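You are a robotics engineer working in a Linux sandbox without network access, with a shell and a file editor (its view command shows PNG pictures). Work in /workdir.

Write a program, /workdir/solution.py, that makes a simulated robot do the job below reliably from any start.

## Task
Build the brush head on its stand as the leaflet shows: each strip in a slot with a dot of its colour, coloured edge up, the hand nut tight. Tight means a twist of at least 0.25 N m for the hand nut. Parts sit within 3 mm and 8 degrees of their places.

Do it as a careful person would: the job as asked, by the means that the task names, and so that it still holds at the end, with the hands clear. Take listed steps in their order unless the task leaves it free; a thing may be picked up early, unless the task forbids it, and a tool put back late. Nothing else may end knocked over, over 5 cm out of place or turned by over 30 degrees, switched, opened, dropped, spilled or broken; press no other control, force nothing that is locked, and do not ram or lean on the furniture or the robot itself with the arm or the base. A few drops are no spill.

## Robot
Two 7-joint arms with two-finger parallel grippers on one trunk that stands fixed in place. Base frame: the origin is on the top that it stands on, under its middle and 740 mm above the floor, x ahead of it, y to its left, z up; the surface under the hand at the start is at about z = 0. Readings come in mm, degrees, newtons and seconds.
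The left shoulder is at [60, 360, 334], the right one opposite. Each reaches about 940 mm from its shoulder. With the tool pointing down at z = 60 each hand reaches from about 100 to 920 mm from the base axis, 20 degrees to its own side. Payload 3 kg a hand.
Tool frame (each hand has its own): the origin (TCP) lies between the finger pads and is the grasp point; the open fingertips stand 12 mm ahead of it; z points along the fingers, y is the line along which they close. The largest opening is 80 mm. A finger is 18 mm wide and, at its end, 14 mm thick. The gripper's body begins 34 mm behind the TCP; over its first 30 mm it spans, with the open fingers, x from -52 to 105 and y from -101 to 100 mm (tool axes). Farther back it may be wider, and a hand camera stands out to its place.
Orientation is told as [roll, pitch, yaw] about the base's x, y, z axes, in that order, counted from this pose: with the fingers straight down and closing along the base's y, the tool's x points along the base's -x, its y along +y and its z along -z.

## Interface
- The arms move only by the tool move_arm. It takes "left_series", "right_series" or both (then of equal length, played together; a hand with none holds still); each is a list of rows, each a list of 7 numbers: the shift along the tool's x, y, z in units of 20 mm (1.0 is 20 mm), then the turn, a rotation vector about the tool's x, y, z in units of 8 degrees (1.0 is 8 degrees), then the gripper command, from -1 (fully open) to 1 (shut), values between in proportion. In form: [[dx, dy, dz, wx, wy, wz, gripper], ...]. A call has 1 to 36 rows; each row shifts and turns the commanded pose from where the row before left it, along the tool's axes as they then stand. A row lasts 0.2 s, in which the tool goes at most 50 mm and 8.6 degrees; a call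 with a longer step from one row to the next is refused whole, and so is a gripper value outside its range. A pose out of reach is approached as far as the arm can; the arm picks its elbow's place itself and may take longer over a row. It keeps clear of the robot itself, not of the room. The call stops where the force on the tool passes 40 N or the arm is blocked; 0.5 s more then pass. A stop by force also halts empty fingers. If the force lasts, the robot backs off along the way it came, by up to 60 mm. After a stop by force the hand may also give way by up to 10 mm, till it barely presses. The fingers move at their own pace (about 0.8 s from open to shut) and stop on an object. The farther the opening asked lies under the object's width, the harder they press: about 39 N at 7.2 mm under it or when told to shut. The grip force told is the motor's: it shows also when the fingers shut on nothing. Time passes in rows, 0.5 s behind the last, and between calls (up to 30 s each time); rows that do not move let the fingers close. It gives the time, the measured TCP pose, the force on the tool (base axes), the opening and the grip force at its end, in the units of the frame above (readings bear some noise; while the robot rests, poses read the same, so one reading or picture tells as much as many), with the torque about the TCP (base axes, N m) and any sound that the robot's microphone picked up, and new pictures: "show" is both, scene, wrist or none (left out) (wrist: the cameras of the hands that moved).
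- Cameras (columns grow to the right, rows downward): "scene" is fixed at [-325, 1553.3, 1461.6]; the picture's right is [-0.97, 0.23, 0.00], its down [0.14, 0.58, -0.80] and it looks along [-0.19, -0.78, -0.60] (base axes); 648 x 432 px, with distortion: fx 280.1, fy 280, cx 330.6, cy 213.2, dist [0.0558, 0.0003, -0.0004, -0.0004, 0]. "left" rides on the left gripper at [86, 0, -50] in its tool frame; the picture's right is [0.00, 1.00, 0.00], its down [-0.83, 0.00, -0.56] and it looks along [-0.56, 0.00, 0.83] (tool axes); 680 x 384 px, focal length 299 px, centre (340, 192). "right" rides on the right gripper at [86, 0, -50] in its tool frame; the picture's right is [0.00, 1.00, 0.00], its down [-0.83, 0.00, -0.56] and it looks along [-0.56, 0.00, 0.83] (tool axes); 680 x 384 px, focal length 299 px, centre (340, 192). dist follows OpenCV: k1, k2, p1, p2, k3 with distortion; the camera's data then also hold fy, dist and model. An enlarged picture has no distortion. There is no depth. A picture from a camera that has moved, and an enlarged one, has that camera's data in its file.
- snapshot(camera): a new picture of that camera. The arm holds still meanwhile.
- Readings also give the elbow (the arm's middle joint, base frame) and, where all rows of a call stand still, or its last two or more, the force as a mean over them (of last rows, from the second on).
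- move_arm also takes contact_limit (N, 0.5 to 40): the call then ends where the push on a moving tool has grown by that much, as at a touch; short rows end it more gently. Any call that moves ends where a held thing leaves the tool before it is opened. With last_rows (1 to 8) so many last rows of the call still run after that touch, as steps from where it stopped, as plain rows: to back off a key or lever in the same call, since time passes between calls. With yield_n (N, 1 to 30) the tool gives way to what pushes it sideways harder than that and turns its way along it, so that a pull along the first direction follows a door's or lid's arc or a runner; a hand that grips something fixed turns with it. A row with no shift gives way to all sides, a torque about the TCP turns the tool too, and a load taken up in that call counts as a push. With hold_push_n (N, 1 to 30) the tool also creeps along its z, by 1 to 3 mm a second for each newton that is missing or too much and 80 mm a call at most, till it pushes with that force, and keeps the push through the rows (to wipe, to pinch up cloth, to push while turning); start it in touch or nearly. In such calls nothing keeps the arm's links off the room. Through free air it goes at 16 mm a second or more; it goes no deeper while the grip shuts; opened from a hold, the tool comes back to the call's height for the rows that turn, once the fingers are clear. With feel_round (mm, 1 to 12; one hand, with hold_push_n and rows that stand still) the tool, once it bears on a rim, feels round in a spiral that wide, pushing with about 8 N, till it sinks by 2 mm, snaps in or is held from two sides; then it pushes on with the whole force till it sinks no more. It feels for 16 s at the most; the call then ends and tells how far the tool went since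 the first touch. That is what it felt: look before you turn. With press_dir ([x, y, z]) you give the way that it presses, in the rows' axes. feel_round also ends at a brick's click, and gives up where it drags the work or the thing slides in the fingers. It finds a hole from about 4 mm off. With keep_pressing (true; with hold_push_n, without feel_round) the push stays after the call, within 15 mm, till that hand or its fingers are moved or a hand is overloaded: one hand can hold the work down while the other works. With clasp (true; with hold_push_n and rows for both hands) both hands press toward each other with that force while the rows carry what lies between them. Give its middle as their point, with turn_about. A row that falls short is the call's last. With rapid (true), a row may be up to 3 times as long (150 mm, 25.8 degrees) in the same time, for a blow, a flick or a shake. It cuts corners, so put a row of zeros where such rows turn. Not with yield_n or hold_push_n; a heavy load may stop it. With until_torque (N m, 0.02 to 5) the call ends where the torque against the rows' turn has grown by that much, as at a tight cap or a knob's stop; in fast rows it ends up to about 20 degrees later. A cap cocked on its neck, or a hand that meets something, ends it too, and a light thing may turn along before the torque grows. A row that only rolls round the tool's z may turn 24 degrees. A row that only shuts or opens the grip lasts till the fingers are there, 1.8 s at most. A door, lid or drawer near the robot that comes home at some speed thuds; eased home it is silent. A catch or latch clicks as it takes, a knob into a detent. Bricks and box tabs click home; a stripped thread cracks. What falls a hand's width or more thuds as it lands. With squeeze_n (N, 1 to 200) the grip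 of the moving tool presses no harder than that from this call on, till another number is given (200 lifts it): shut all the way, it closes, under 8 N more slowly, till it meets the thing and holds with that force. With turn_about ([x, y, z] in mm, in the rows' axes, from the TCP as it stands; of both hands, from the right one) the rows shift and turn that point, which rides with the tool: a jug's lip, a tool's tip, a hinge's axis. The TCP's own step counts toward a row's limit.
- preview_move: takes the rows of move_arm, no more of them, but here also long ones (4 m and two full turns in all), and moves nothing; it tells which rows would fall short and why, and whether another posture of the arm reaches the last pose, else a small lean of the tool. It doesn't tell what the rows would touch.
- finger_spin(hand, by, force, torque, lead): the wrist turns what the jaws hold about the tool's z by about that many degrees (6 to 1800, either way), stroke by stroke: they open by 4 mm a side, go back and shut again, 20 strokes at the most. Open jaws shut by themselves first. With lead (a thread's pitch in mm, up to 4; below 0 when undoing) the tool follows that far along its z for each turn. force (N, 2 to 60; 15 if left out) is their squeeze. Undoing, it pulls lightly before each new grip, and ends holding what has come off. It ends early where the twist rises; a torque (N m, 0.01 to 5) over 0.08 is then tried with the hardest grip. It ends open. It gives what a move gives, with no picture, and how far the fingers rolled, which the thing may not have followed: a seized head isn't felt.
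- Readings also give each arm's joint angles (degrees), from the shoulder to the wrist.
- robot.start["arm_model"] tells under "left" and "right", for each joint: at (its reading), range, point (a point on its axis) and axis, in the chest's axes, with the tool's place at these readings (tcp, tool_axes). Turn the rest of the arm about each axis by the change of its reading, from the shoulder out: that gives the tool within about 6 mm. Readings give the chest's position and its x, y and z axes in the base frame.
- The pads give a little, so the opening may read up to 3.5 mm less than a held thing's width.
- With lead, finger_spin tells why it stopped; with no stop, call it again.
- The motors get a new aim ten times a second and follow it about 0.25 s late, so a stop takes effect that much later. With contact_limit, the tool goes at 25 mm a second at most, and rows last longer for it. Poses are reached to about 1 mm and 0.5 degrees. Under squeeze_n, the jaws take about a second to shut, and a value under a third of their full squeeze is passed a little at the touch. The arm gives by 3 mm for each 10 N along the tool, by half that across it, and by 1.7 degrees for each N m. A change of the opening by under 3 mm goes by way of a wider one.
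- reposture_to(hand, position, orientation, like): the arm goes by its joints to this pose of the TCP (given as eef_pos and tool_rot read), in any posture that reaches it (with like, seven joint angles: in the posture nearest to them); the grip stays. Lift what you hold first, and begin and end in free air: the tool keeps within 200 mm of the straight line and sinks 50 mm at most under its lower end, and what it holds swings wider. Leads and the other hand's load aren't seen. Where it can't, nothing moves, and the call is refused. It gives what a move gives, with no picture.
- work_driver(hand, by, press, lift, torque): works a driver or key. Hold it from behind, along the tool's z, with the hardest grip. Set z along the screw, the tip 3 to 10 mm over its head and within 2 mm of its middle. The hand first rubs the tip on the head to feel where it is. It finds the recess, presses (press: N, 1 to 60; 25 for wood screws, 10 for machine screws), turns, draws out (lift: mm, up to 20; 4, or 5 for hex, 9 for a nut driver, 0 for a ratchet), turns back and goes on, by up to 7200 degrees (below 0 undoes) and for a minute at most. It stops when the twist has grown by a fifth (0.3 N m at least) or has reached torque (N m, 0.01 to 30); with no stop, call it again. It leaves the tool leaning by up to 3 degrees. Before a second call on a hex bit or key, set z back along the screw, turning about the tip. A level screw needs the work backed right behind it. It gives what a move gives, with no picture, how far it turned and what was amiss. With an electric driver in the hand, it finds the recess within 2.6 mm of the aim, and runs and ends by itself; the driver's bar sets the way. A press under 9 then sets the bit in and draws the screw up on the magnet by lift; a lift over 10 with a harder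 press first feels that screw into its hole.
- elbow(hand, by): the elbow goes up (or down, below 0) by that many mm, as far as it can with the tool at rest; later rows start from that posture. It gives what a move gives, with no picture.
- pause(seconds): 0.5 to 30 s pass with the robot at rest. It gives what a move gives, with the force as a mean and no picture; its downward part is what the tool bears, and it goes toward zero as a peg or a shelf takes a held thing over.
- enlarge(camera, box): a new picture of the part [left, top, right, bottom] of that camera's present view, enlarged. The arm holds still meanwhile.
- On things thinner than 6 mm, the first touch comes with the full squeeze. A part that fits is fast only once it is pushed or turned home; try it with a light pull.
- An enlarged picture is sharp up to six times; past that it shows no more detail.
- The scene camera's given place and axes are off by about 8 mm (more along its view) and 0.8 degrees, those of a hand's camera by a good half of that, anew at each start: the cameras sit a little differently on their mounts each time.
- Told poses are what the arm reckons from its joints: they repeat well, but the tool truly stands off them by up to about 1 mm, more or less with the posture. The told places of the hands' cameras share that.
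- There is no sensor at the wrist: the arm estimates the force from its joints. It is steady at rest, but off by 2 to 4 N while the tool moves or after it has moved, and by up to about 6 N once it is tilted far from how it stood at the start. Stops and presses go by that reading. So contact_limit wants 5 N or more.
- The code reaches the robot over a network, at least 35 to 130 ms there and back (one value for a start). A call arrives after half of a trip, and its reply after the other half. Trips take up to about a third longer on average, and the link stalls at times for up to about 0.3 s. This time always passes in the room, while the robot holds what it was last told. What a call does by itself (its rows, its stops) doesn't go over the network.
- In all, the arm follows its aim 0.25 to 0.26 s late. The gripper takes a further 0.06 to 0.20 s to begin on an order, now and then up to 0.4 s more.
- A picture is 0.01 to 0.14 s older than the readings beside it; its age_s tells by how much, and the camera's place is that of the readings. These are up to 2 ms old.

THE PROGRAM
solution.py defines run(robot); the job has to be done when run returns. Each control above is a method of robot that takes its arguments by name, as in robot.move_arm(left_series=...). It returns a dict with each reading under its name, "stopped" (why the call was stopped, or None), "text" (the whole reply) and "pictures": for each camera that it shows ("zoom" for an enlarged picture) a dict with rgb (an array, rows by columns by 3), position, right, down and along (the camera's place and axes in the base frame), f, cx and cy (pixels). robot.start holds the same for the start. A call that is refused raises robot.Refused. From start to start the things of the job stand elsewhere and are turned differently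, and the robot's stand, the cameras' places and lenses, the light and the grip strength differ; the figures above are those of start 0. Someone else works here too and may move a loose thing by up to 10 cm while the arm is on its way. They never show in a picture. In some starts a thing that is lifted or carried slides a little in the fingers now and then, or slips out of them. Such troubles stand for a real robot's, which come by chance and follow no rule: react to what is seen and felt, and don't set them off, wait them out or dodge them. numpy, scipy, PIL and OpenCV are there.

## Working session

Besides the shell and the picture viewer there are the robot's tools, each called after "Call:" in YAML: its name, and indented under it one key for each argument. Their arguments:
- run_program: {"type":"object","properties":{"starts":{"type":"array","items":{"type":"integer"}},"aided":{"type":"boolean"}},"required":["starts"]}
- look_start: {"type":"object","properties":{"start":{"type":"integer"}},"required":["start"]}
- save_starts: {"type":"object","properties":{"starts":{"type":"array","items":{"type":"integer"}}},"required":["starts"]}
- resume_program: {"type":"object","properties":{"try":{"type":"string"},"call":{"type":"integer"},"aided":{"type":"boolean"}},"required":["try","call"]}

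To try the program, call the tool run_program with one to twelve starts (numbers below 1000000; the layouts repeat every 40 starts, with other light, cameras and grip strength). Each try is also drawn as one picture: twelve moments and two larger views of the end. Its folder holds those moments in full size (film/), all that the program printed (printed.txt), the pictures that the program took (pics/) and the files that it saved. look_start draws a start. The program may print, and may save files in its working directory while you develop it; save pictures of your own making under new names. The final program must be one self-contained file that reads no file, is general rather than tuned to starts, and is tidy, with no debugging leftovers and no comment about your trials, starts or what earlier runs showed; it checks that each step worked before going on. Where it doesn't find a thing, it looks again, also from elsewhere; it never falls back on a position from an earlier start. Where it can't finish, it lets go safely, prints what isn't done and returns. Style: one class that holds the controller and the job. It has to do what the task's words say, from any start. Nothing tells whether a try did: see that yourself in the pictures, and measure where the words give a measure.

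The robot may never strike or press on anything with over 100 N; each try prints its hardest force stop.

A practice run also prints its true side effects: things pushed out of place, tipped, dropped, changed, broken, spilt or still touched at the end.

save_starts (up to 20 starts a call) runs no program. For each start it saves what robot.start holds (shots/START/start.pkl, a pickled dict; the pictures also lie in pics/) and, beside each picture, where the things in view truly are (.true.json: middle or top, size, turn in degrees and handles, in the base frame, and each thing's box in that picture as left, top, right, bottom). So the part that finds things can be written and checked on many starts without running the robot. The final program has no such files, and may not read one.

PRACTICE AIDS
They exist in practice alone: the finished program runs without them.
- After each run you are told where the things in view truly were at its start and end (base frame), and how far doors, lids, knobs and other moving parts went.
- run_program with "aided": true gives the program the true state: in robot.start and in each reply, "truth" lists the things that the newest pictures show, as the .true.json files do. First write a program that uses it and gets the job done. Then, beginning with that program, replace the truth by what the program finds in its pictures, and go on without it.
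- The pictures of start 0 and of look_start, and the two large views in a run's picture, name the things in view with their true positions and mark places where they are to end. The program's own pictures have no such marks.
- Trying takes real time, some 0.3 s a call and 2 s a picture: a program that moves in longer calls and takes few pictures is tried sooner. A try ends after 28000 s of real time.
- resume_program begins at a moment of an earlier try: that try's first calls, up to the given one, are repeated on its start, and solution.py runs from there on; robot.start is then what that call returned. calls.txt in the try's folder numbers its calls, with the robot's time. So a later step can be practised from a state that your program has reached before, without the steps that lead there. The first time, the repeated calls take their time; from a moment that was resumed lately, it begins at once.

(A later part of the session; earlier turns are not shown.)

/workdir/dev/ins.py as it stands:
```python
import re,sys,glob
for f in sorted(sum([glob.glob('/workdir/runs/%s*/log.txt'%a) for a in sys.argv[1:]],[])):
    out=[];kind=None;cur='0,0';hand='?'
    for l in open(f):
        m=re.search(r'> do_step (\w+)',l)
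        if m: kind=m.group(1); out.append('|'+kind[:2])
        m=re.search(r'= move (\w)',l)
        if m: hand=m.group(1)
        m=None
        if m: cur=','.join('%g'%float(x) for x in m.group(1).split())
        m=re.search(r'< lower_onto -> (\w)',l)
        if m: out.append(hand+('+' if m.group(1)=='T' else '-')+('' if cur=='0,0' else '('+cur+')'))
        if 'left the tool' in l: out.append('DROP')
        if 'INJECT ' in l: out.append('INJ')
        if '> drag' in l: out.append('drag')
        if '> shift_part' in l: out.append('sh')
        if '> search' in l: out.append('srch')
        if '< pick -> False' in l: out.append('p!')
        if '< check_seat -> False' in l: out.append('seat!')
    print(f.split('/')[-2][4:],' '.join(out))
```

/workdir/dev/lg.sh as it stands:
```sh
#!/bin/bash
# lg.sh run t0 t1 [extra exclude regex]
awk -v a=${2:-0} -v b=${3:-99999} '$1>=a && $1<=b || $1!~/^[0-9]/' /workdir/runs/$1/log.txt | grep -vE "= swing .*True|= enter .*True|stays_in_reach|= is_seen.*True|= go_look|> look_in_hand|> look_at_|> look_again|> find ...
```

Call:
run_program:
  starts: [63,64,80,81,82,83,84,85,86,87,88,89]
  aided: true

```text
start 63: the program ran to its end; ended at 1057 s after 802 calls; force stops 0; side effects: none; picture: runs/025_start63/film.png
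truly, at the start (base frame, mm): slotted hub middle [193.0, 673.0, 33.0], turned 158.0 degrees; spacer ring middle [193.0, 299.0, 8.0], turned 54.0 degrees; end flange middle [387.0, 666.0, 16.0], turned 23.0 degrees; spacer ring middle [279.0, 556.0, 20.0], turned 103.0 degrees; end flange middle [164.0, 461.0, 4.0], turned -83.0 degrees; red brush strip middle [318.0, 555.0, 37.0], turned -90.0 degrees; blue brush strip middle [318.0, 235.0, 37.0], turned -90.0 degrees; red brush strip middle [362.0, 555.0, 37.0], turned -90.0 degrees; blue brush strip middle [362.0, 235.0, 37.0], turned -90.0 degrees; red brush strip middle [406.0, 555.0, 37.0], turned -90.0 degrees; blue brush strip middle [406.0, 235.0, 37.0], turned -90.0 degrees; red brush strip middle [450.0, 555.0, 37.0], turned -90.0 degrees; blue brush strip middle [450.0, 235.0, 37.0], turned -90.0 degrees; thick washer middle [250.0, 440.0, 22.0], turned -90.0 degrees; hand nut middle [170.0, 543.0, 8.0], turned -40.0 degrees; cup hinge middle [470.0, 55.0, 31.0], turned -90.0 degrees
truly, at the end (base frame, mm): slotted hub middle [365.0, 395.0, 91.0], turned 89.0 degrees; end flange middle [365.0, 395.0, 120.0], turned -157.0 degrees; spacer ring middle [365.0, 395.0, 132.0], turned 103.0 degrees; red brush strip middle [319.0, 395.0, 90.0], turned 179.0 degrees; blue brush strip middle [332.0, 363.0, 90.0], turned -136.0 degrees; red brush strip middle [366.0, 441.0, 90.0], turned 89.0 degrees; blue brush strip middle [398.0, 427.0, 90.0], turned 44.0 degrees; red brush strip middle [364.0, 349.0, 90.0], turned -91.0 degrees; blue brush strip middle [397.0, 362.0, 90.0], turned -46.0 degrees; red brush strip middle [411.0, 394.0, 90.0], turned -1.0 degrees; blue brush strip middle [333.0, 428.0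, 90.0], turned 134.0 degrees; thick washer middle [324.0, 598.0, 20.0], turned -106.0 degrees; hand nut middle [339.0, 151.0, 20.0], turned -172.0 degrees
Stopped: the left arm cannot get out of the way. Not done: washer, hand nut
The hands are not clear: the left arm cannot get out of the way
t=1057 calls=802 shots=149 cpu=121

start 64: the program ran to its end; ended at 1230 s after 830 calls; force stops 0; side effects: none; picture: runs/025_start64/film.png
truly, at the start (base frame, mm): slotted hub middle [131.0, 154.0, 25.0], turned 127.0 degrees; spacer ring middle [364.0, 281.0, 20.0], turned 91.0 degrees; end flange middle [250.0, 339.0, 15.0], turned -156.0 degrees; spacer ring middle [101.0, -139.0, 8.0], turned -56.0 degrees; end flange middle [88.0, 66.0, 4.0], turned 171.0 degrees; red brush strip middle [268.0, 205.0, 37.0], turned -90.0 degrees; blue brush strip middle [268.0, -115.0, 37.0], turned -90.0 degrees; red brush strip middle [312.0, 205.0, 37.0], turned -90.0 degrees; blue brush strip middle [312.0, -115.0, 37.0], turned -90.0 degrees; red brush strip middle [356.0, 205.0, 37.0], turned -90.0 degrees; blue brush strip middle [356.0, -115.0, 37.0], turned -90.0 degrees; red brush strip middle [400.0, 205.0, 37.0], turned -90.0 degrees; blue brush strip middle [400.0, -115.0, 37.0], turned -90.0 degrees; thick washer middle [200.0, 90.0, 22.0], turned -90.0 degrees; hand nut middle [133.0, -67.0, 8.0], turned -70.0 degrees; leaflet middle [554.0, 82.0, 133.0], turned -90.0 degrees
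truly, at the end (base frame, mm): slotted hub middle [315.0, 45.0, 91.0], turned 85.0 degrees; spacer ring middle [315.0, 45.0, 131.0], turned -119.0 degrees; end flange middle [315.0, 45.0, 120.0], turned 24.0 degrees; spacer ring middle [315.0, 44.0, 50.0], turned 1.0 degrees; end flange middle [315.0, 45.0, 62.0], turned -138.0 degrees; red brush strip middle [269.0, 48.0, 90.0], turned 175.0 degrees; blue brush strip middle [280.0, 15.0, 90.0], turned -140.0 degrees; red brush strip middle [319.0, 91.0, 90.0], turned 85.0 degrees; blue brush strip middle [285.0, 80.0, 90.0], turned 130.0 degrees; red brush strip middle [312.0, -2.0, 90.0], turned -95.0 degrees; blue brush strip middle [351.0, 74.0, 90.0], turned 40.0 degrees; red brush strip middle [361.0, 40.0, 90.0], turned -5.0 degrees; blue brush strip middle [345.0, 9.0, 90.0], turned -50.0 degrees; thick washer middle [315.0, 45.0, 141.0], turned -40.0 degrees; hand nut middle [315.0, 45.0, 151.0], turned -11.0 degrees; dressing stand middle [315.0, 45.0, 85.0], turned -91.0 degrees
The brush head is built and its nut is tight.
-0.09/0/0 0.09/-1/0 0.11/-2/0 0.13/-4/0 0.46/-4/0 0.25/-5/-1 0.30/-5/-1 0.21/-5/-1 0.30/-5/-1 0.23/-5/-1 0.25/-5/-1 0.34/-5/-1 0.15/-5/-1 -0.04/-5/-1 -0.05/-5/-1 -0.12/-5/-1
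t=1230 calls=830 shots=121 cpu=63

start 80: the program ran to its end; ended at 1122 s after 828 calls; force stops 0; side effects: none; picture: runs/025_start80/film.png
truly, at the start (base frame, mm): slotted hub middle [428.0, 354.0, 37.0], turned 92.0 degrees; spacer ring middle [181.0, 201.0, 8.0], turned 48.0 degrees; end flange middle [203.0, 379.0, 13.0], turned 176.0 degrees; spacer ring middle [438.0, -2.0, 20.0], turned -108.0 degrees; red brush strip middle [318.0, 255.0, 37.0], turned -90.0 degrees; blue brush strip middle [318.0, -65.0, 37.0], turned -90.0 degrees; red brush strip middle [362.0, 255.0, 37.0], turned -90.0 degrees; blue brush strip middle [362.0, -65.0, 37.0], turned -90.0 degrees; red brush strip middle [406.0, 255.0, 37.0], turned -90.0 degrees; blue brush strip middle [406.0, -65.0, 37.0], turned -90.0 degrees; red brush strip middle [450.0, 255.0, 37.0], turned -90.0 degrees; blue brush strip middle [450.0, -65.0, 37.0], turned -90.0 degrees; leaflet middle [596.0, 138.0, 133.0], turned -92.0 degrees; cup hinge middle [470.0, -245.0, 31.0], turned -90.0 degrees; cup hinge middle [470.0, -325.0, 31.0], turned -90.0 degrees; dressing stand middle [365.0, 95.0, 85.0], turned -90.0 degrees
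truly, at the end (base frame, mm): slotted hub middle [365.0, 95.0, 91.0], turned 85.0 degrees; spacer ring middle [365.0, 95.0, 131.0], turned -45.0 degrees; end flange middle [365.0, 95.0, 120.0], turned -110.0 degrees; end flange middle [365.0, 95.0, 62.0], turned -95.0 degrees; red brush strip middle [319.0, 99.0, 90.0], turned 175.0 degrees; blue brush strip middle [330.0, 65.0, 90.0], turned -140.0 degrees; red brush strip middle [369.0, 141.0, 90.0], turned 85.0 degrees; blue brush strip middle [335.0, 130.0, 90.0], turned 130.0 degrees; red brush strip middle [361.0, 49.0, 90.0], turned -95.0 degrees; blue brush strip middle [395.0, 60.0, 90.0], turned -50.0 degrees; red brush strip middle [411.0, 91.0, 90.0], turned -5.0 degrees; blue brush strip middle [400.0, 125.0, 90.0], turned 40.0 degrees; thick washer middle [364.0, 95.0, 141.0], turned -14.0 degrees; hand nut middle [365.0, 95.0, 151.0], turned 48.0 degrees; dressing stand middle [365.0, 95.0, 85.0], turned -92.0 degrees; brush head kit board middle [340.0, 95.0, 12.0], turned -90.0 degrees
The brush head is built and its nut is tight.
0.17/0/0 0.47/-1/0 0.77/-1/0 0.71/-1/-1 0.61/-1/-1 0.54/-1/-1 0.54/-2/-1 0.51/-2/-1 0.45/-2/-1 0.33/-2/-1 0.26/-2/-2 0.24/-2/-2 0.23/-2/-2 0.14/-2/-2 0.16/-2/-2 0.06/-2/-2
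t=1122 calls=828 shots=124 cpu=55

start 81: the program ran to its end; ended at 1106 s after 767 calls; force stops 0; side effects: none; picture: runs/025_start81/film.png
truly, at the start (base frame, mm): slotted hub middle [249.0, 58.0, 37.0], turned -84.0 degrees; spacer ring middle [291.0, 352.0, 20.0], turned 131.0 degrees; end flange middle [439.0, 379.0, 16.0], turned 45.0 degrees; spacer ring middle [461.0, 29.0, 20.0], turned 79.0 degrees; end flange middle [147.0, 88.0, 4.0], turned 45.0 degrees; red brush strip middle [318.0, 255.0, 37.0], turned -90.0 degrees; blue brush strip middle [318.0, -65.0, 37.0], turned -90.0 degrees; red brush strip middle [362.0, 255.0, 37.0], turned -90.0 degrees; blue brush strip middle [362.0, -65.0, 37.0], turned -90.0 degrees; red brush strip middle [406.0, 255.0, 37.0], turned -90.0 degrees; blue brush strip middle [406.0, -65.0, 37.0], turned -90.0 degrees; red brush strip middle [450.0, 255.0, 37.0], turned -90.0 degrees; blue brush strip middle [450.0, -65.0, 37.0], turned -90.0 degrees; thick washer middle [250.0, 140.0, 22.0], turned -90.0 degrees; hand nut middle [169.0, -103.0, 8.0], turned 161.0 degrees; leaflet middle [599.0, 153.0, 133.0], turned -90.0 degrees
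truly, at the end (base frame, mm): slotted hub middle [365.0, 95.0, 91.0], turned 175.0 degrees; spacer ring middle [365.0, 95.0, 131.0], turned -67.0 degrees; end flange middle [365.0, 95.0, 62.0], turned 38.0 degrees; end flange middle [365.0, 95.0, 120.0], turned 6.0 degrees; red brush strip middle [319.0, 99.0, 90.0], turned 175.0 degrees; blue brush strip middle [330.0, 65.0, 90.0], turned -140.0 degrees; red brush strip middle [361.0, 49.0, 90.0], turned -95.0 degrees; blue brush strip middle [335.0, 130.0, 90.0], turned 130.0 degrees; red brush strip middle [369.0, 141.0, 90.0], turned 85.0 degrees; blue brush strip middle [395.0, 60.0, 90.0], turned -50.0 degrees; red brush strip middle [411.0, 92.0, 90.0], turned -5.0 degrees; blue brush strip middle [400.0, 125.0, 90.0], turned 40.0 degrees; thick washer middle [365.0, 95.0, 141.0], turned 109.0 degrees; hand nut middle [365.0, 95.0, 151.0], turned 18.0 degrees; dressing stand middle [365.0, 95.0, 85.0], turned -91.0 degrees; brush head kit board middle [340.0, 95.0, 12.0], turned -90.0 degrees
The brush head is built and its nut is tight.
0.08/0/0 0.16/-1/0 0.25/-2/0 0.18/-3/0 0.17/-4/0 0.17/-5/0 0.10/-5/0 0.23/-6/0 0.20/-7/0 0.12/-8/0 0.09/-8/0 0.22/-9/-1 0.15/-9/-1 0.14/-10/-1 0.19/-10/-1 0.12/-10/-1
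t=1106 calls=767 shots=112 cpu=47

start 82: the program ran to its end; ended at 1404 s after 913 calls; force stops 0; side effects: none; picture: runs/025_start82/film.png
truly, at the start (base frame, mm): slotted hub middle [232.0, 363.0, 31.0], turned 44.0 degrees; spacer ring middle [193.0, 49.0, 8.0], turned 144.0 degrees; end flange middle [407.0, 349.0, 12.0], turned -15.0 degrees; spacer ring middle [491.0, -49.0, 15.0], turned -99.0 degrees; end flange middle [407.0, -195.0, 16.0], turned 162.0 degrees; red brush strip middle [318.0, 205.0, 37.0], turned -90.0 degrees; blue brush strip middle [318.0, -115.0, 37.0], turned -90.0 degrees; red brush strip middle [362.0, 205.0, 37.0], turned -90.0 degrees; blue brush strip middle [362.0, -115.0, 37.0], turned -90.0 degrees; red brush strip middle [406.0, 205.0, 37.0], turned -90.0 degrees; blue brush strip middle [406.0, -115.0, 37.0], turned -90.0 degrees; red brush strip middle [450.0, 205.0, 37.0], turned -90.0 degrees; blue brush strip middle [450.0, -115.0, 37.0], turned -90.0 degrees; thick washer middle [250.0, 90.0, 22.0], turned -90.0 degrees; hand nut middle [152.0, -134.0, 8.0], turned 156.0 degrees; leaflet middle [611.0, 84.0, 133.0], turned -89.0 degrees
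truly, at the end (base frame, mm): slotted hub middle [365.0, 44.0, 91.0], turned 86.0 degrees; end flange middle [365.0, 43.0, 62.0], turned -168.0 degrees; spacer ring middle [365.0, 44.0, 131.0], turned -144.0 degrees; end flange middle [365.0, 43.0, 120.0], turned -48.0 degrees; red brush strip middle [319.0, 47.0, 90.0], turned 176.0 degrees; blue brush strip middle [334.0, 79.0, 90.0], turned 131.0 degrees; red brush strip middle [362.0, -2.0, 90.0], turned -94.0 degrees; blue brush strip middle [330.0, 14.0, 90.0], turned -139.0 degrees; red brush strip middle [368.0, 90.0, 90.0], turned 86.0 degrees; blue brush strip middle [396.0, 10.0, 90.0], turned -49.0 degrees; red brush strip middle [411.0, 41.0, 90.0], turned -4.0 degrees; blue brush strip middle [400.0, 75.0, 90.0], turned 41.0 degrees; thick washer middle [365.0, 45.0, 141.0], turned -36.0 degrees; hand nut middle [365.0, 44.0, 151.0], turned -12.0 degrees; dressing stand middle [365.0, 44.0, 85.0], turned -91.0 degrees; brush head kit board middle [340.0, 45.0, 12.0], turned -90.0 degrees
The brush head is built and its nut is tight.
0.06/0/0 0.13/-1/0 0.33/-2/0 0.32/-2/0 0.27/-2/0 0.25/-2/0 0.27/-2/-1 0.23/-2/-1 0.20/-2/-1 0.09/-2/-1 0.04/-2/-1 0.08/-2/-1 -0.01/-2/-1 -0.06/-2/-1 -0.05/-2/-1 0.11/-2/-1
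t=1404 calls=913 shots=142 cpu=253

start 83: the program ran to its end; ended at 1157 s after 810 calls; force stops 0; side effects: none; picture: runs/025_start83/film.png
truly, at the start (base frame, mm): slotted hub middle [439.0, 510.0, 31.0], turned 178.0 degrees; spacer ring middle [284.0, 474.0, 20.0], turned 136.0 degrees; spacer ring middle [258.0, 287.0, 20.0], turned 17.0 degrees; end flange middle [246.0, 162.0, 16.0], turned 23.0 degrees; red brush strip middle [318.0, 355.0, 37.0], turned -90.0 degrees; blue brush strip middle [318.0, 35.0, 37.0], turned -90.0 degrees; red brush strip middle [362.0, 355.0, 37.0], turned -90.0 degrees; blue brush strip middle [362.0, 35.0, 37.0], turned -90.0 degrees; red brush strip middle [406.0, 355.0, 37.0], turned -90.0 degrees; blue brush strip middle [406.0, 35.0, 37.0], turned -90.0 degrees; red brush strip middle [450.0, 355.0, 37.0], turned -90.0 degrees; blue brush strip middle [450.0, 35.0, 37.0], turned -90.0 degrees; leaflet middle [604.0, 177.0, 133.0], turned -92.0 degrees; cup hinge middle [470.0, -145.0, 31.0], turned -90.0 degrees; dressing stand middle [365.0, 195.0, 85.0], turned -90.0 degrees; cup hinge middle [470.0, -225.0, 31.0], turned -90.0 degrees
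truly, at the end (base frame, mm): slotted hub middle [365.0, 196.0, 91.0], turned 85.0 degrees; spacer ring middle [366.0, 196.0, 50.0], turned 74.0 degrees; end flange middle [365.0, 196.0, 62.0], turned -153.0 degrees; spacer ring middle [365.0, 196.0, 131.0], turned 134.0 degrees; end flange middle [365.0, 196.0, 120.0], turned 133.0 degrees; red brush strip middle [319.0, 199.0, 90.0], turned 175.0 degrees; blue brush strip middle [330.0, 166.0, 90.0], turned -140.0 degrees; red brush strip middle [369.0, 242.0, 90.0], turned 85.0 degrees; blue brush strip middle [335.0, 231.0, 90.0], turned 130.0 degrees; red brush strip middle [361.0, 150.0, 90.0], turned -95.0 degrees; blue brush strip middle [395.0, 161.0, 90.0], turned -50.0 degrees; red brush strip middle [411.0, 192.0, 90.0], turned -5.0 degrees; blue brush strip middle [400.0, 226.0, 90.0], turned 40.0 degrees; thick washer middle [365.0, 197.0, 141.0], turned 172.0 degrees; hand nut middle [365.0, 196.0, 151.0], turned -10.0 degrees; dressing stand middle [365.0, 196.0, 85.0], turned -91.0 degrees
The brush head is built and its nut is tight.
0.09/0/0 0.15/-1/0 0.12/-3/0 0.58/-3/0 0.43/-3/0 0.52/-4/-1 0.43/-4/-1 0.40/-4/-1 0.37/-4/-1 0.37/-4/-1 0.35/-4/-1 0.32/-4/-1 0.31/-4/-1 0.27/-4/-1 0.27/-4/-1 0.18/-4/-1
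t=1157 calls=810 shots=118 cpu=58

start 84: the program ran to its end; ended at 1181 s after 792 calls; force stops 0; side effects: none; picture: runs/025_start84/film.png
truly, at the start (base frame, mm): end flange middle [311.0, 368.0, 16.0], turned -123.0 degrees; spacer ring middle [202.0, -14.0, 16.0], turned -66.0 degrees; end flange middle [141.0, -157.0, 4.0], turned -19.0 degrees; blue brush strip middle [318.0, -65.0, 37.0], turned -90.0 degrees; red brush strip middle [362.0, 255.0, 37.0], turned -90.0 degrees; blue brush strip middle [362.0, -65.0, 37.0], turned -90.0 degrees; red brush strip middle [406.0, 255.0, 37.0], turned -90.0 degrees; red brush strip middle [450.0, 255.0, 37.0], turned -90.0 degrees; hand nut middle [266.0, -116.0, 20.0], turned -86.0 degrees; cup hinge middle [470.0, -245.0, 31.0], turned -90.0 degrees; leaflet middle [597.0, 200.0, 133.0], turned -89.0 degrees; cup hinge middle [470.0, -325.0, 31.0], turned -90.0 degrees; dressing stand middle [365.0, 95.0, 85.0], turned -90.0 degrees; door rail middle [315.0, -252.0, 9.0], turned 0.0 degrees; brush head kit board middle [340.0, 95.0, 12.0], turned -90.0 degrees; door rail middle [315.0, -328.0, 9.0], turned 0.0 degrees
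truly, at the end (base frame, mm): slotted hub middle [363.0, 95.0, 91.0], turned 174.0 degrees; spacer ring middle [363.0, 95.0, 131.0], turned -29.0 degrees; end flange middle [363.0, 95.0, 120.0], turned -6.0 degrees; end flange middle [363.0, 95.0, 62.0], turned 64.0 degrees; red brush strip middle [317.0, 100.0, 90.0], turned 174.0 degrees; blue brush strip middle [327.0, 66.0, 90.0], turned -141.0 degrees; red brush strip middle [359.0, 49.0, 90.0], turned -96.0 degrees; blue brush strip middle [334.0, 131.0, 90.0], turned 129.0 degrees; red brush strip middle [368.0, 141.0, 90.0], turned 84.0 degrees; blue brush strip middle [393.0, 59.0, 90.0], turned -51.0 degrees; red brush strip middle [409.0, 90.0, 90.0], turned -6.0 degrees; blue brush strip middle [399.0, 124.0, 90.0], turned 39.0 degrees; thick washer middle [363.0, 96.0, 141.0], turned 105.0 degrees; hand nut middle [363.0, 95.0, 151.0], turned -27.0 degrees; dressing stand middle [363.0, 95.0, 85.0], turned -92.0 degrees; brush head kit board middle [340.0, 95.0, 12.0], turned -90.0 degrees
The brush head is built and its nut is tight.
0.12/0/0 0.67/0/-1 0.44/0/-1 0.33/0/-1 0.34/-1/-1 0.33/-1/-1 0.21/-1/-1 0.14/-1/-1 0.17/-1/-1 0.13/-1/-1 0.10/-1/-1 -0.13/0/-1 -0.03/0/-1 -0.11/1/-1 0.03/0/-1 0.00/-1/-1
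t=1181 calls=792 shots=116 cpu=54

start 85: the program ran to its end; ended at 1159 s after 758 calls; force stops 0; side effects: brush hub on the floor; picture: runs/025_start85/film.png
truly, at the start (base frame, mm): slotted hub middle [243.0, 349.0, 34.0], turned 75.0 degrees; spacer ring middle [344.0, 332.0, 20.0], turned -160.0 degrees; end flange middle [455.0, 296.0, 16.0], turned 155.0 degrees; spacer ring middle [192.0, -30.0, 8.0], turned -141.0 degrees; end flange middle [98.0, -5.0, 4.0], turned -167.0 degrees; red brush strip middle [318.0, 205.0, 37.0], turned -90.0 degrees; blue brush strip middle [318.0, -115.0, 37.0], turned -90.0 degrees; red brush strip middle [362.0, 205.0, 37.0], turned -90.0 degrees; blue brush strip middle [362.0, -115.0, 37.0], turned -90.0 degrees; red brush strip middle [406.0, 205.0, 37.0], turned -90.0 degrees; blue brush strip middle [406.0, -115.0, 37.0], turned -90.0 degrees; red brush strip middle [450.0, 205.0, 37.0], turned -90.0 degrees; blue brush strip middle [450.0, -115.0, 37.0], turned -90.0 degrees; thick washer middle [250.0, 90.0, 22.0], turned -90.0 degrees; hand nut middle [163.0, 117.0, 8.0], turned 52.0 degrees; leaflet middle [610.0, 45.0, 133.0], turned -90.0 degrees
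truly, at the end (base frame, mm): slotted hub middle [-110.0, 617.0, -715.0], turned -18.0 degrees; spacer ring middle [344.0, 332.0, 20.0], turned -160.0 degrees; end flange middle [365.0, 45.0, 62.0], turned 87.0 degrees; end flange middle [98.0, -5.0, 4.0], turned -167.0 degrees; red brush strip middle [318.0, 205.0, 37.0], turned -90.0 degrees; blue brush strip middle [318.0, -115.0, 37.0], turned -90.0 degrees; red brush strip middle [362.0, 205.0, 37.0], turned -90.0 degrees; blue brush strip middle [362.0, -115.0, 37.0], turned -90.0 degrees; red brush strip middle [406.0, 205.0, 37.0], turned -90.0 degrees; blue brush strip middle [406.0, -115.0, 37.0], turned -90.0 degrees; red brush strip middle [450.0, 205.0, 37.0], turned -90.0 degrees; blue brush strip middle [450.0, -115.0, 37.0], turned -90.0 degrees; thick washer middle [250.0, 90.0, 22.0], turned -90.0 degrees; hand nut middle [163.0, 117.0, 8.0], turned 52.0 degrees
Stopped: found no hub. Not done: hub, red strip, red strip, red strip, red strip, blue strip, blue strip, blue strip, blue strip, end flange, spacer ring, washer, hand nut
t=1159 calls=758 shots=243 cpu=183

start 86: the program ran to its end; ended at 1178 s after 815 calls; force stops 0; side effects: none; picture: runs/025_start86/film.png
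truly, at the start (base frame, mm): slotted hub middle [349.0, 414.0, 31.0], turned 125.0 degrees; end flange middle [112.0, 196.0, 4.0], turned 147.0 degrees; spacer ring middle [478.0, 52.0, 16.0], turned -118.0 degrees; red brush strip middle [318.0, 255.0, 37.0], turned -90.0 degrees; blue brush strip middle [318.0, -65.0, 37.0], turned -90.0 degrees; blue brush strip middle [362.0, -65.0, 37.0], turned -90.0 degrees; blue brush strip middle [406.0, -65.0, 37.0], turned -90.0 degrees; red brush strip middle [450.0, 255.0, 37.0], turned -90.0 degrees; blue brush strip middle [450.0, -65.0, 37.0], turned -90.0 degrees; leaflet middle [610.0, 95.0, 133.0], turned -90.0 degrees; cup hinge middle [470.0, -245.0, 31.0], turned -90.0 degrees; cup hinge middle [470.0, -325.0, 31.0], turned -90.0 degrees; dressing stand middle [365.0, 95.0, 85.0], turned -90.0 degrees; brush head kit board middle [340.0, 95.0, 12.0], turned -90.0 degrees; door rail middle [315.0, -328.0, 9.0], turned 0.0 degrees
truly, at the end (base frame, mm): slotted hub middle [365.0, 95.0, 91.0], turned 85.0 degrees; end flange middle [366.0, 94.0, 62.0], turned -67.0 degrees; spacer ring middle [365.0, 94.0, 131.0], turned -19.0 degrees; end flange middle [366.0, 94.0, 120.0], turned 109.0 degrees; red brush strip middle [319.0, 98.0, 90.0], turned 175.0 degrees; blue brush strip middle [330.0, 64.0, 90.0], turned -140.0 degrees; red brush strip middle [369.0, 141.0, 90.0], turned 85.0 degrees; blue brush strip middle [335.0, 130.0, 90.0], turned 130.0 degrees; red brush strip middle [362.0, 48.0, 90.0], turned -95.0 degrees; blue brush strip middle [401.0, 124.0, 90.0], turned 40.0 degrees; red brush strip middle [411.0, 91.0, 90.0], turned -5.0 degrees; blue brush strip middle [395.0, 59.0, 90.0],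 turned -50.0 degrees; thick washer middle [365.0, 94.0, 141.0], turned -8.0 degrees; hand nut middle [365.0, 94.0, 151.0], turned -131.0 degrees; dressing stand middle [365.0, 94.0, 85.0], turned -92.0 degrees; brush head kit board middle [340.0, 95.0, 12.0], turned -90.0 degrees
The brush head is built and its nut is tight.
0.03/0/0 0.47/0/0 0.40/0/-1 0.30/-1/-1 0.31/-1/-1 0.36/-1/-1 0.28/-1/-1 0.32/-1/-1 0.27/-1/-1 0.32/-1/-1 0.23/-1/-1 0.22/-1/-1 0.14/-1/-2 0.17/-1/-2 0.08/-1/-2 -0.01/-1/-2
t=1178 calls=815 shots=120 cpu=63

start 87: the program ran to its end; ended at 1125 s after 804 calls; force stops 0; side effects: none; picture: runs/025_start87/film.png
truly, at the start (base frame, mm): slotted hub middle [335.0, 412.0, 31.0], turned -35.0 degrees; end flange middle [232.0, 71.0, 16.0], turned 36.0 degrees; end flange middle [311.0, -137.0, 16.0], turned -88.0 degrees; red brush strip middle [318.0, 255.0, 37.0], turned -90.0 degrees; blue brush strip middle [318.0, -65.0, 37.0], turned -90.0 degrees; blue brush strip middle [362.0, -65.0, 37.0], turned -90.0 degrees; red brush strip middle [406.0, 255.0, 37.0], turned -90.0 degrees; blue brush strip middle [406.0, -65.0, 37.0], turned -90.0 degrees; red brush strip middle [450.0, 255.0, 37.0], turned -90.0 degrees; blue brush strip middle [450.0, -65.0, 37.0], turned -90.0 degrees; leaflet middle [606.0, 61.0, 133.0], turned -91.0 degrees; dressing stand middle [365.0, 95.0, 85.0], turned -90.0 degrees; brush head kit board middle [340.0, 95.0, 12.0], turned -90.0 degrees; cup hinge middle [470.0, -245.0, 31.0], turned -90.0 degrees; door rail middle [315.0, -252.0, 9.0], turned 0.0 degrees; cup hinge middle [470.0, -325.0, 31.0], turned -90.0 degrees
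truly, at the end (base frame, mm): slotted hub middle [364.0, 96.0, 91.0], turned -92.0 degrees; spacer ring middle [364.0, 96.0, 132.0], turned -38.0 degrees; end flange middle [364.0, 96.0, 62.0], turned -178.0 degrees; end flange middle [364.0, 95.0, 120.0], turned 86.0 degrees; red brush strip middle [318.0, 97.0, 90.0], turned 178.0 degrees; blue brush strip middle [330.0, 64.0, 90.0], turned -137.0 degrees; red brush strip middle [366.0, 142.0, 90.0], turned 88.0 degrees; blue brush strip middle [333.0, 129.0, 90.0], turned 133.0 degrees; red brush strip middle [363.0, 49.0, 90.0], turned -92.0 degrees; blue brush strip middle [396.0, 62.0, 90.0], turned -47.0 degrees; red brush strip middle [410.0, 94.0, 90.0], turned -2.0 degrees; blue brush strip middle [398.0, 127.0, 90.0], turned 43.0 degrees; thick washer middle [364.0, 95.0, 142.0], turned -123.0 degrees; hand nut middle [364.0, 95.0, 152.0], turned -78.0 degrees; dressing stand middle [364.0, 95.0, 85.0], turned -92.0 degrees; brush head kit board middle [340.0, 95.0, 12.0], turned -90.0 degrees
The brush head is built and its nut is tight.
0.07/0/0 0.23/-1/0 0.28/-2/0 0.19/-3/0 0.17/-3/0 0.18/-4/0 0.20/-5/0 0.22/-5/0 0.34/-6/0 0.13/-6/0 0.20/-7/0 0.23/-7/-1 0.04/-7/-1 0.09/-7/-1 0.05/-8/-1 0.07/-8/-1
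t=1125 calls=804 shots=119 cpu=51

start 88: the program ran to its end; ended at 1128 s after 803 calls; force stops 0; side effects: none; picture: runs/025_start88/film.png
truly, at the start (base frame, mm): slotted hub middle [262.0, 416.0, 25.0], turned -28.0 degrees; end flange middle [211.0, 313.0, 16.0], turned -117.0 degrees; blue brush strip middle [318.0, -65.0, 37.0], turned -90.0 degrees; blue brush strip middle [362.0, -65.0, 37.0], turned -90.0 degrees; red brush strip middle [406.0, 255.0, 37.0], turned -90.0 degrees; blue brush strip middle [406.0, -65.0, 37.0], turned -90.0 degrees; red brush strip middle [450.0, 255.0, 37.0], turned -90.0 degrees; blue brush strip middle [450.0, -65.0, 37.0], turned -90.0 degrees; hand nut middle [212.0, -186.0, 20.0], turned 126.0 degrees; leaflet middle [610.0, 163.0, 133.0], turned -88.0 degrees; dressing stand middle [365.0, 95.0, 85.0], turned -90.0 degrees; cup hinge middle [470.0, -325.0, 31.0], turned -90.0 degrees; brush head kit board middle [340.0, 95.0, 12.0], turned -90.0 degrees
truly, at the end (base frame, mm): slotted hub middle [365.0, 95.0, 91.0], turned 88.0 degrees; spacer ring middle [365.0, 95.0, 132.0], turned -157.0 degrees; end flange middle [366.0, 96.0, 62.0], turned -62.0 degrees; spacer ring middle [364.0, 95.0, 50.0], turned 70.0 degrees; end flange middle [365.0, 96.0, 120.0], turned 40.0 degrees; red brush strip middle [318.0, 97.0, 90.0], turned 178.0 degrees; blue brush strip middle [331.0, 64.0, 90.0], turned -137.0 degrees; red brush strip middle [366.0, 141.0, 90.0], turned 88.0 degrees; blue brush strip middle [333.0, 129.0, 90.0], turned 133.0 degrees; red brush strip middle [363.0, 49.0, 90.0], turned -92.0 degrees; blue brush strip middle [397.0, 62.0, 90.0], turned -47.0 degrees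; red brush strip middle [411.0, 94.0, 90.0], turned -2.0 degrees; blue brush strip middle [398.0, 127.0, 90.0], turned 43.0 degrees; thick washer middle [365.0, 95.0, 142.0], turned -28.0 degrees; hand nut middle [365.0, 95.0, 152.0], turned 105.0 degrees; dressing stand middle [365.0, 95.0, 85.0], turned -92.0 degrees
The brush head is built and its nut is tight.
0.14/0/0 0.21/-2/0 0.17/-3/0 0.23/-4/0 0.21/-5/0 0.18/-6/0 0.25/-6/0 0.25/-7/0 0.28/-7/0 0.22/-8/0 0.24/-8/0 0.18/-8/0 0.14/-9/0 0.18/-9/0 0.17/-9/-1 0.02/-9/-1
t=1128 calls=803 shots=119 cpu=63

start 89: the program ran to its end; ended at 2114 s after 1254 calls; force stops 0; side effects: none; picture: runs/025_start89/film.png
truly, at the start (base frame, mm): slotted hub middle [364.0, 432.0, 37.0], turned -136.0 degrees; spacer ring middle [227.0, 296.0, 20.0], turned -9.0 degrees; end flange middle [143.0, 252.0, 11.0], turned 3.0 degrees; spacer ring middle [195.0, -154.0, 15.0], turned -179.0 degrees; end flange middle [101.0, -79.0, 4.0], turned -97.0 degrees; red brush strip middle [268.0, 305.0, 37.0], turned -90.0 degrees; blue brush strip middle [268.0, -15.0, 37.0], turned -90.0 degrees; red brush strip middle [312.0, 305.0, 37.0], turned -90.0 degrees; blue brush strip middle [312.0, -15.0, 37.0], turned -90.0 degrees; red brush strip middle [356.0, 305.0, 37.0], turned -90.0 degrees; blue brush strip middle [356.0, -15.0, 37.0], turned -90.0 degrees; red brush strip middle [400.0, 305.0, 37.0], turned -90.0 degrees; blue brush strip middle [400.0, -15.0, 37.0], turned -90.0 degrees; thick washer middle [200.0, 190.0, 22.0], turned -90.0 degrees; hand nut middle [111.0, 128.0, 8.0], turned 54.0 degrees; leaflet middle [545.0, 132.0, 133.0], turned -90.0 degrees
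truly, at the end (base frame, mm): slotted hub middle [315.0, 145.0, 91.0], turned 176.0 degrees; end flange middle [316.0, 145.0, 120.0], turned 54.0 degrees; spacer ring middle [316.0, 145.0, 131.0], turned 147.0 degrees; end flange middle [315.0, 146.0, 62.0], turned 56.0 degrees; red brush strip middle [269.0, 148.0, 90.0], turned 176.0 degrees; blue brush strip middle [281.0, 114.0, 90.0], turned -139.0 degrees; red brush strip middle [319.0, 191.0, 90.0], turned 86.0 degrees; blue brush strip middle [346.0, 110.0, 90.0], turned -49.0 degrees; red brush strip middle [313.0, 99.0, 90.0], turned -94.0 degrees; blue brush strip middle [350.0, 175.0, 90.0], turned 41.0 degrees; red brush strip middle [362.0, 141.0, 90.0], turned -4.0 degrees; blue brush strip middle [285.0, 180.0, 90.0], turned 131.0 degrees; thick washer middle [315.0, 145.0, 141.0], turned -64.0 degrees; hand nut middle [315.0, 145.0, 151.0], turned -177.0 degrees; dressing stand middle [315.0, 145.0, 85.0], turned -91.0 degrees; brush head kit board middle [290.0, 145.0, 12.0], turned -90.0 degrees
The brush head is built and its nut is tight.
0.03/0/0 0.11/-2/0 0.12/-3/0 0.25/-4/0 0.47/-4/0 0.48/-4/0 0.38/-5/-1 0.28/-5/-1 0.22/-5/-1 0.32/-5/-1 0.26/-5/-1 0.26/-5/-1 0.20/-5/-1 0.18/-5/-1 0.08/-5/-1 0.08/-5/-1
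t=2114 calls=1254 shots=183 cpu=388
```

```bash
cd /workdir/dev; python3 ins.py 025; T=$(grep '> do_step washer' ../runs/025_start63/log.txt | awk '{print $1}'); ./lg.sh 025_start63 $T 9999 | cut -c1-200 | tail -40
```

```text
start63 sh sh |ri r+ |fl sh DROP p! srch l+ |hu l+ |re l- l+ |re l+ |re l+ |re l+ |bl r+ |bl l+ |bl l+ |bl l- l+ |fl l+ |ri l+ |wa DROP srch
start64 |ri l+ |fl sh p! p! p! p! l+ |hu r+ |re r+ |re r+ |re l+ |re l+ |bl l+ |bl l+ |bl l+ |bl l+ |fl r+ |ri r+ |wa DROP p! srch r+ |nu l+
start80 |ri r+ |fl sh l+ |hu l- l+ |re r+ |re r+ |re l+ |re l+ |bl l+ |bl l+ |bl l+ |bl l- l- l+ |fl l+ |ri r+ |wa r+ |nu l+
start81 |ri r+ |fl l+ |hu r+ |re r+ |re l+ |re r+ |re l+ |bl l+ |bl l+ |bl l+ |bl l+ |fl r+ |ri r+ |wa r+ |nu l+
start82 |ri sh r+ |fl l+ |hu r+ |re r+ |re l+ |re r+ |re l+ |bl l+ |bl l- l- l+ |bl l+ |bl l+ |fl p! srch l+ |ri l+ |wa r+ |nu l+
start83 |ri p! srch l+ |fl r+ |hu l+ |re r- r+ |re r+ |re l+ |re l+ |bl l+ |bl r+ |bl l+ |bl l+ |fl r+ |ri r+ |wa r+ |nu r+
start84 |ri l+ |fl l+ |hu r+ |re r+ |re l+ |re r+ |re l+ |bl l+ |bl l+ |bl l+ |bl l+ |fl r+ |ri r+ |wa r+ |nu p! srch l+
start85 |ri l+ |fl l- l- l+ |hu sh DROP p! srch srch
start86 |ri sh l+ |fl p! r+ |hu l- l+ |re r+ |re r+ |re l+ |re l+ |bl l+ |bl l+ |bl l+ |bl l+ |fl l+ |ri l+ |wa r+ |nu r+
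start87 |ri r- r+ |fl r+ |hu l+ |re r+ |re r+ |re l+ |re l+ |bl l+ |bl l+ |bl l+ |bl l+ |fl l+ |ri p! srch r+ |wa r+ |nu l+
start88 |ri sh r+ |fl r+ |hu r+ |re r+ |re r+ |re l+ |re l+ |bl l+ |bl l- l+ |bl l+ |bl l+ |fl r+ |ri l+ |wa r+ |nu l+
start89 |ri r+ |fl sh l+ |hu l+ |re r+ |re r+ |re l+ |re DROP srch sh p! sh sh sh p! sh p! sh sh l+ |bl l+ |bl p! l+ |bl DROP srch r+ |bl sh DROP srch sh sh p! sh r+ |fl r+ |ri DROP srch l+ |wa r+ |nu p! r+ seat! sh l+
 971.8 730 < examine -> None
 981.3 735 = go_see [478 772 20.] () None -> left
 981.3 736 = is_seen (<shot 141>) <washer [491.8 779.9 17.5] t87 y92 s0.48/34> 0.52 -> False
 985.4 738 = go_see [478 772 20.] (<shot 141>) None -> left
 985.4 739 = is_seen (<shot 141>,<shot 142>) <washer [457.2 784.6 -3.7] t58 y67 s0.23/119> 0.52 -> False
 985.4 739 < examine -> None
1002.8 748 = go_see [228 764 20.] () None -> left
1002.8 749 = is_seen (<shot 144>) <washer [224.2 780.2 17.4] t85 y103 s0.47/36> 0.52 -> False
1007.1 751 = go_see [228 764 20.] (<shot 144>) None -> left
1007.1 752 = is_seen (<shot 144>,<shot 145>) <washer [241.5 782.3 -0.3] t79 y94 s0.44/68> 0.52 -> False
1007.1 752 < examine -> None
1010.2 756 = swing left [144.8 -50.8 4.6 169.4 -19.4 75.1 -53.7] [-96.7 187.1 276.5] -> False
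1010.2 756 = enter <way left c11 [-96.7 187.1 276.5] lean26 yaw152> -> False
1012.7 760 = swing left [136.4 -30 3.2 164.9 -15.8 66.1 -30.4] [-103.7 159 216.5] -> False
1012.7 760 = enter <way left c12 [-103.7 159 216.5] lean26 yaw-178> -> False
1015.2 764 = swing left [137.1 -36.9 3.2 160.1 -14.3 77.5 -33.4] [-103.7 159.1 276.5] -> False
1015.2 764 = enter <way left c12 [-103.7 159.1 276.5] lean26 yaw-178> -> False
1022.2 767 = go_see [-48 160 20.] () None -> right
1022.2 768 = is_seen (<shot 146>) <washer [-59.7 140.3 13.1] t49 y-173 s0.47/34> 0.52 -> False
1031.0 771 = go_see [-48 160 20.] (<shot 146>) None -> left
1031.0 772 = is_seen (<shot 146>,<shot 147>) <washer [-76.3 147.3 -6.1] t49 y-168 s0.21/119> 0.52 -> False
1031.0 772 < examine -> None
1031.0 773 = is_seen (<shot 148>) <washer [-70.2 178.9 6.9] t78 y171 s0.47/34> 0.52 -> False
1038.9 775 = go_see [-84 170 20.] (<shot 148>) None -> left
1038.9 776 = is_seen (<shot 148>,<shot 149>) <washer [-86.8 195.9 -19.1] t53 y1 s0.30/117> 0.52 -> False
1038.9 776 < examine -> None
1041.5 778 = swing left [-68.9 25 0 98.6 0 82 0 ] [262.5 885.8 216.5] -> False
1041.5 778 = enter <way left c0 [262.5 885.8 216.5] lean26 yaw69> -> False
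1044.0 782 = swing left [-59.5 22.4 -3.6 103.1 -9 78.3 -20.4] [285.7 868.6 216.5] -> False
1044.0 782 = enter <way left c1 [285.7 868.6 216.5] lean26 yaw39> -> False
1046.6 786 = swing left [-78.4 22.5 3.6 103 9 78.3 20.5] [233.9 889.1 216.5] -> False
1046.6 786 = enter <way left c1 [233.9 889.1 216.5] lean26 yaw99> -> False
1046.6 786 = go_see [242 834 20.] () None -> None
1046.6 786 < examine -> None
1049.5 790 = swing left [0 -30 0 80 0 80 0.] -> False
1052.1 794 = swing left [0 -30 0 80 0 80 0.] -> False
1052.1 794 > withdraw
1052.1 794 = holds -> False (41.4, 16.6)
1054.7 798 = swing left [0 -30 0 80 0 80 0.] -> False
1057.2 802 = swing left [0 -30 0 80 0 80 0.] -> False
```

```bash
cd /workdir/dev && T=$(grep '> do_step hub' ../runs/025_start85/log.txt | awk '{print $1}'); ./lg.sh 025_start85 $T 9999 | cut -c1-220 | head -40
```

```text
 258.2 183 > check_seat left flange [365.8 43.8 61.6] True
 258.2 184 < find_on_stand -> <flange [365.4 43.3 61.5] t1 y-2 s0.98/51>
 258.2 184 < check_seat -> True
 258.2 184 < leave_on_stand -> True
 258.2 184 < mount_held -> True
 258.2 184 < do_step -> None
 258.2 184 > do_step hub
 258.2 184 = plan_fetch <hub [243.1 348.1 34.3] t21 y74 s0.94/548> -> ()
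 258.2 184 > shift_part <hub [243.1 348.1 34.3] t21 y74 s0.94/548>
 258.2 184 = plan_shift <hub [243.1 348.1 34.3] t21 y74 s0.94/548> -> [4: <way right c18 [243.1 353.7 49 ] lean19 yaw130>]
 258.2 184 > pick <hub [243.1 348.1 34.3] t21 y74 s0.94/548> <way right c18 [243.1 353.7 49 ] lean19 yaw130>
 272.7 191 < look_again -> True
 272.7 191 > close_in right <hub [243.4 348.4 34.3] t21 y75 s0.94/548> [243.4 354 49 ]
 277.1 193 = move right [243.4 354 49 ] 4 -> True ([243.2, 353.8, 49.0], [-2.2, 0.7, 1.0])
 277.1 193 < close_in -> True
 277.1 193 > lift right <hub [243.4 348.4 34.3] t21 y75 s0.94/548>
 281.1 196 = move right [243.4 354 85 ] 5 -> True ([243.8, 354.1, 84.9], [-1.3, 0.0, -3.0])
 281.1 198 ! move_arm stopped in row 4 (right hand): the held thing left the tool; the commanded pose is now the measured one [] [243.1, 353.8, 215.7] [0.2, -0.2, 0.6] 0.0
 283.1 198 = move right [243.4 354 215 ] -> False ([243.1, 353.8, 215.7], [0.2, -0.2, 0.6])
 283.1 198 < lift -> True
 283.1 199 ! move_arm None ['heard: thud'] [243.1, 353.9, 215.8] [-0.5, 0.0, 0.7] 69.0
 284.5 199 = holds -> False (66.8, 69.0)
 284.5 199 < pick -> False
 284.5 199 < shift_part -> None
 284.5 199 > search hub 1 [243.1 348.2 201.1]
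 296.4 205 = go_see [384 80 34.] () None -> left
 296.4 206 = is_seen (<shot 49>) <hub [405.2 85.6 41.7] t83 y-13 s0.44/73> 0.52 -> False
 296.4 206 < examine -> None
 300.8 208 = go_see [494 428 34.] () None -> left
 300.8 209 = is_seen (<shot 50>) <hub [480.5 399.9 26.7] t90 y90 s0.22/90> 0.52 -> False
 300.8 209 < examine -> None
 304.5 211 = go_see [286 430 34.] () None -> left
 304.5 212 = is_seen (<shot 51>) <hub [287.4 454 35.9] t90 y-0 s0.17/78> 0.52 -> False
 304.5 212 < examine -> None
 307.9 214 = go_see [458 430 34.] () None -> left
 307.9 215 = is_seen (<shot 52>) <hub [477.9 457.2 32.2] t88 y-93 s0.19/84> 0.52 -> False
 307.9 215 < examine -> None
 319.0 221 = go_see [444 418 34.] () None -> right
 319.0 222 = is_seen (<shot 54>) <hub [421.9 403.7 37.8] t88 y175 s0.19/69> 0.52 -> False
 319.0 222 < examine -> None
```

```bash
cd /workdir/dev && T=$(grep '> do_step washer' ../runs/025_start63/log.txt | awk '{print $1}'); ./lg.sh 025_start63 $T 9999 | cut -c1-200 | sed -n 7,50p; echo; grep -n "slotted\|hub" ../runs/025_start85/log.txt | grep -E "is_seen.*True|examine -> <|pick|look_again" | tail -12 | cut -c1-200
```

```text
 909.8 681 > do_step washer
 909.8 681 = plan_mount left washer [0 0 11.4] -> (<way left c12 [365.1 395 154.1] lean0 yaw90>,<way left c12 [365.1 395 154.1] lean0 yaw60>)
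 909.8 681 = plan_mount left washer [-1.3 0 12.2] -> (<way left c7 [365.1 395 155 ] lean6 yaw15>,<way left c7 [365.1 395 155 ] lean6 yaw-15>)
 909.8 681 = plan_mount left washer [1.3 0 12.2] -> (<way left c8 [365.1 395 155 ] lean6 yaw-165>,<way left c8 [365.1 395 155 ] lean6 yaw-135>)
 909.8 681 = plan_mount left washer [-2.7 0 12.7] -> (<way left c3 [365.1 395 155.7] lean12 yaw15>,<way left c4 [365.1 395 155.7] lean12 yaw-15>)
 909.8 681 = plan_mount left washer [2.7 0 12.7] -> (<way left c4 [365.1 395 155.7] lean12 yaw-165>,<way left c5 [365.1 395 155.7] lean12 yaw-135>)
 909.8 681 = plan_fetch <washer [300.5 638.6 14 ] t0 y125 s0.96/146> -> [10: <way left c18 [300.5 638.6 25.4] lean0 yaw95>]
 909.8 681 > pick <washer [300.5 638.6 14 ] t0 y125 s0.96/146> <way left c18 [300.5 638.6 25.4] lean0 yaw95>
 916.3 687 < look_again -> True
 916.3 687 > close_in left <washer [299.5 638.8 14.2] t0 y120 s0.96/146> [299.5 638.8 25.6]
 919.7 689 = move left [299.5 638.8 25.6] 4 -> True ([299.7, 638.8, 25.9], [-1.9, 1.1, 0.1])
 919.7 690 ! move_arm stopped in row 4 (left hand): the force on the tool changed by as much as was asked; the commanded pose now lies on the row's line, as far along as the tool got [] [299
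 921.0 690 = move left [299.5 638.8 23.6] 0.70 -> False ([299.7, 638.5, 24.8], [-1.7, 0.6, 0.7])
 921.0 690 < close_in -> True
 921.0 690 > lift left <washer [299.5 638.8 14.2] t0 y120 s0.96/146>
 924.3 693 = move left [299.6 638.8 60.8] 5 -> True ([299.4, 637.5, 59.9], [-0.3, 0.1, -0.4])
 925.9 695 < lift -> True
 925.9 695 < pick -> True
 925.9 695 > mount_held washer
 925.9 696 < look_in_hand -> True [0.2 0.7 -9.4 0.7 0.5 26 ]
 925.9 696 = plan_mount left washer [-0.2 0.7 9.4] -> (<way left c13 [364.7 395.5 154.3] lean1 yaw-116>,<way left c13 [364.6 395.2 154.3] lean1 yaw-86>)
 925.9 697 ! reposture_to stopped (left hand): the held thing left the tool; the commanded pose is now the measured one ['heard: thud'] [352.8, 520.6, 224.6] [1.3, -0.1, 0.9] 0.0
 935.4 703 = holds -> False (41.4, 16.6)
 935.4 703 = holds -> False (41.4, 16.6)
 935.4 703 = holds -> False (41.4, 16.6)
 935.4 703 < mount_held -> False
 935.4 703 > search washer 1 [350.4 361.9 221 ]
 943.2 708 = go_see [466 62 20.] () None -> left
 943.2 709 = is_seen (<shot 135>) <washer [457.5 52.9 16 ] t90 y163 s0.51/34> 0.52 -> False
 947.1 711 = go_see [466 62 20.] (<shot 135>) None -> left
 947.1 712 = is_seen (<shot 135>,<shot 136>) <washer [474.8 71.4 20.9] t82 y57 s0.42/70> 0.52 -> False
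 947.1 712 < examine -> None
 954.8 717 = go_see [428 774 20.] () None -> left
 954.8 718 = is_seen (<shot 137>) <washer [405.2 781.2 13.3] t87 y90 s0.47/34> 0.52 -> False
 958.9 720 = go_see [428 774 20.] (<shot 137>) None -> left
 958.9 721 = is_seen (<shot 137>,<shot 138>) <washer [445.2 785.3 -4.6] t56 y81 s0.23/120> 0.52 -> False
 958.9 721 < examine -> None
 967.8 726 = go_see [466 -16 20.] () None -> left
 967.8 727 = is_seen (<shot 139>) <washer [457.3 -27.7 10.8] t90 y-153 s0.51/34> 0.52 -> False
 971.8 729 = go_see [466 -16 20.] (<shot 139>) None -> left
 971.8 730 = is_seen (<shot 139>,<shot 140>) <washer [457.5 -26.4 19.5] t90 y123 s0.35/120> 0.52 -> False
 971.8 730 < examine -> None
 981.3 735 = go_see [478 772 20.] () None -> left
 981.3 736 = is_seen (<shot 141>) <washer [491.8 779.9 17.5] t87 y92 s0.48/34> 0.52 -> False

171:  82.0   54    = is_seen (<shot 17>) <hub [242.9 348.4  34.9] t21 y74 s0.94/255> 0.52 -> True  (0.0s)
215:  87.4   57    = is_seen (<shot 17>,<shot 18>) <hub [243.1 348.1  34.3] t21 y74 s0.94/548> 0.52 -> True  (0.0s)
216:  87.4   57    = is_seen (<shot 17>,<shot 18>) <hub [243.1 348.1  34.3] t21 y74 s0.94/548> 0.60 -> True  (0.0s)
217:  87.4   57   < examine -> <hub [243.1 348.1  34.3] t21 y74 s0.94/548>  (3.3s)
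863: 258.2  184    > pick <hub [243.1 348.1  34.3] t21 y74 s0.94/548> <way right c18 [243.1 353.7  49. ] lean19 yaw130>
867: 271.9  189     > look_again right <hub [243.1 348.1  34.3] t21 y74 s0.94/548>
870: 272.7  191      = is_seen (<shot 47>) <hub [243.5 348.3  34.4] t21 y75 s0.95/280> 0.50 -> True  (0.0s)
```

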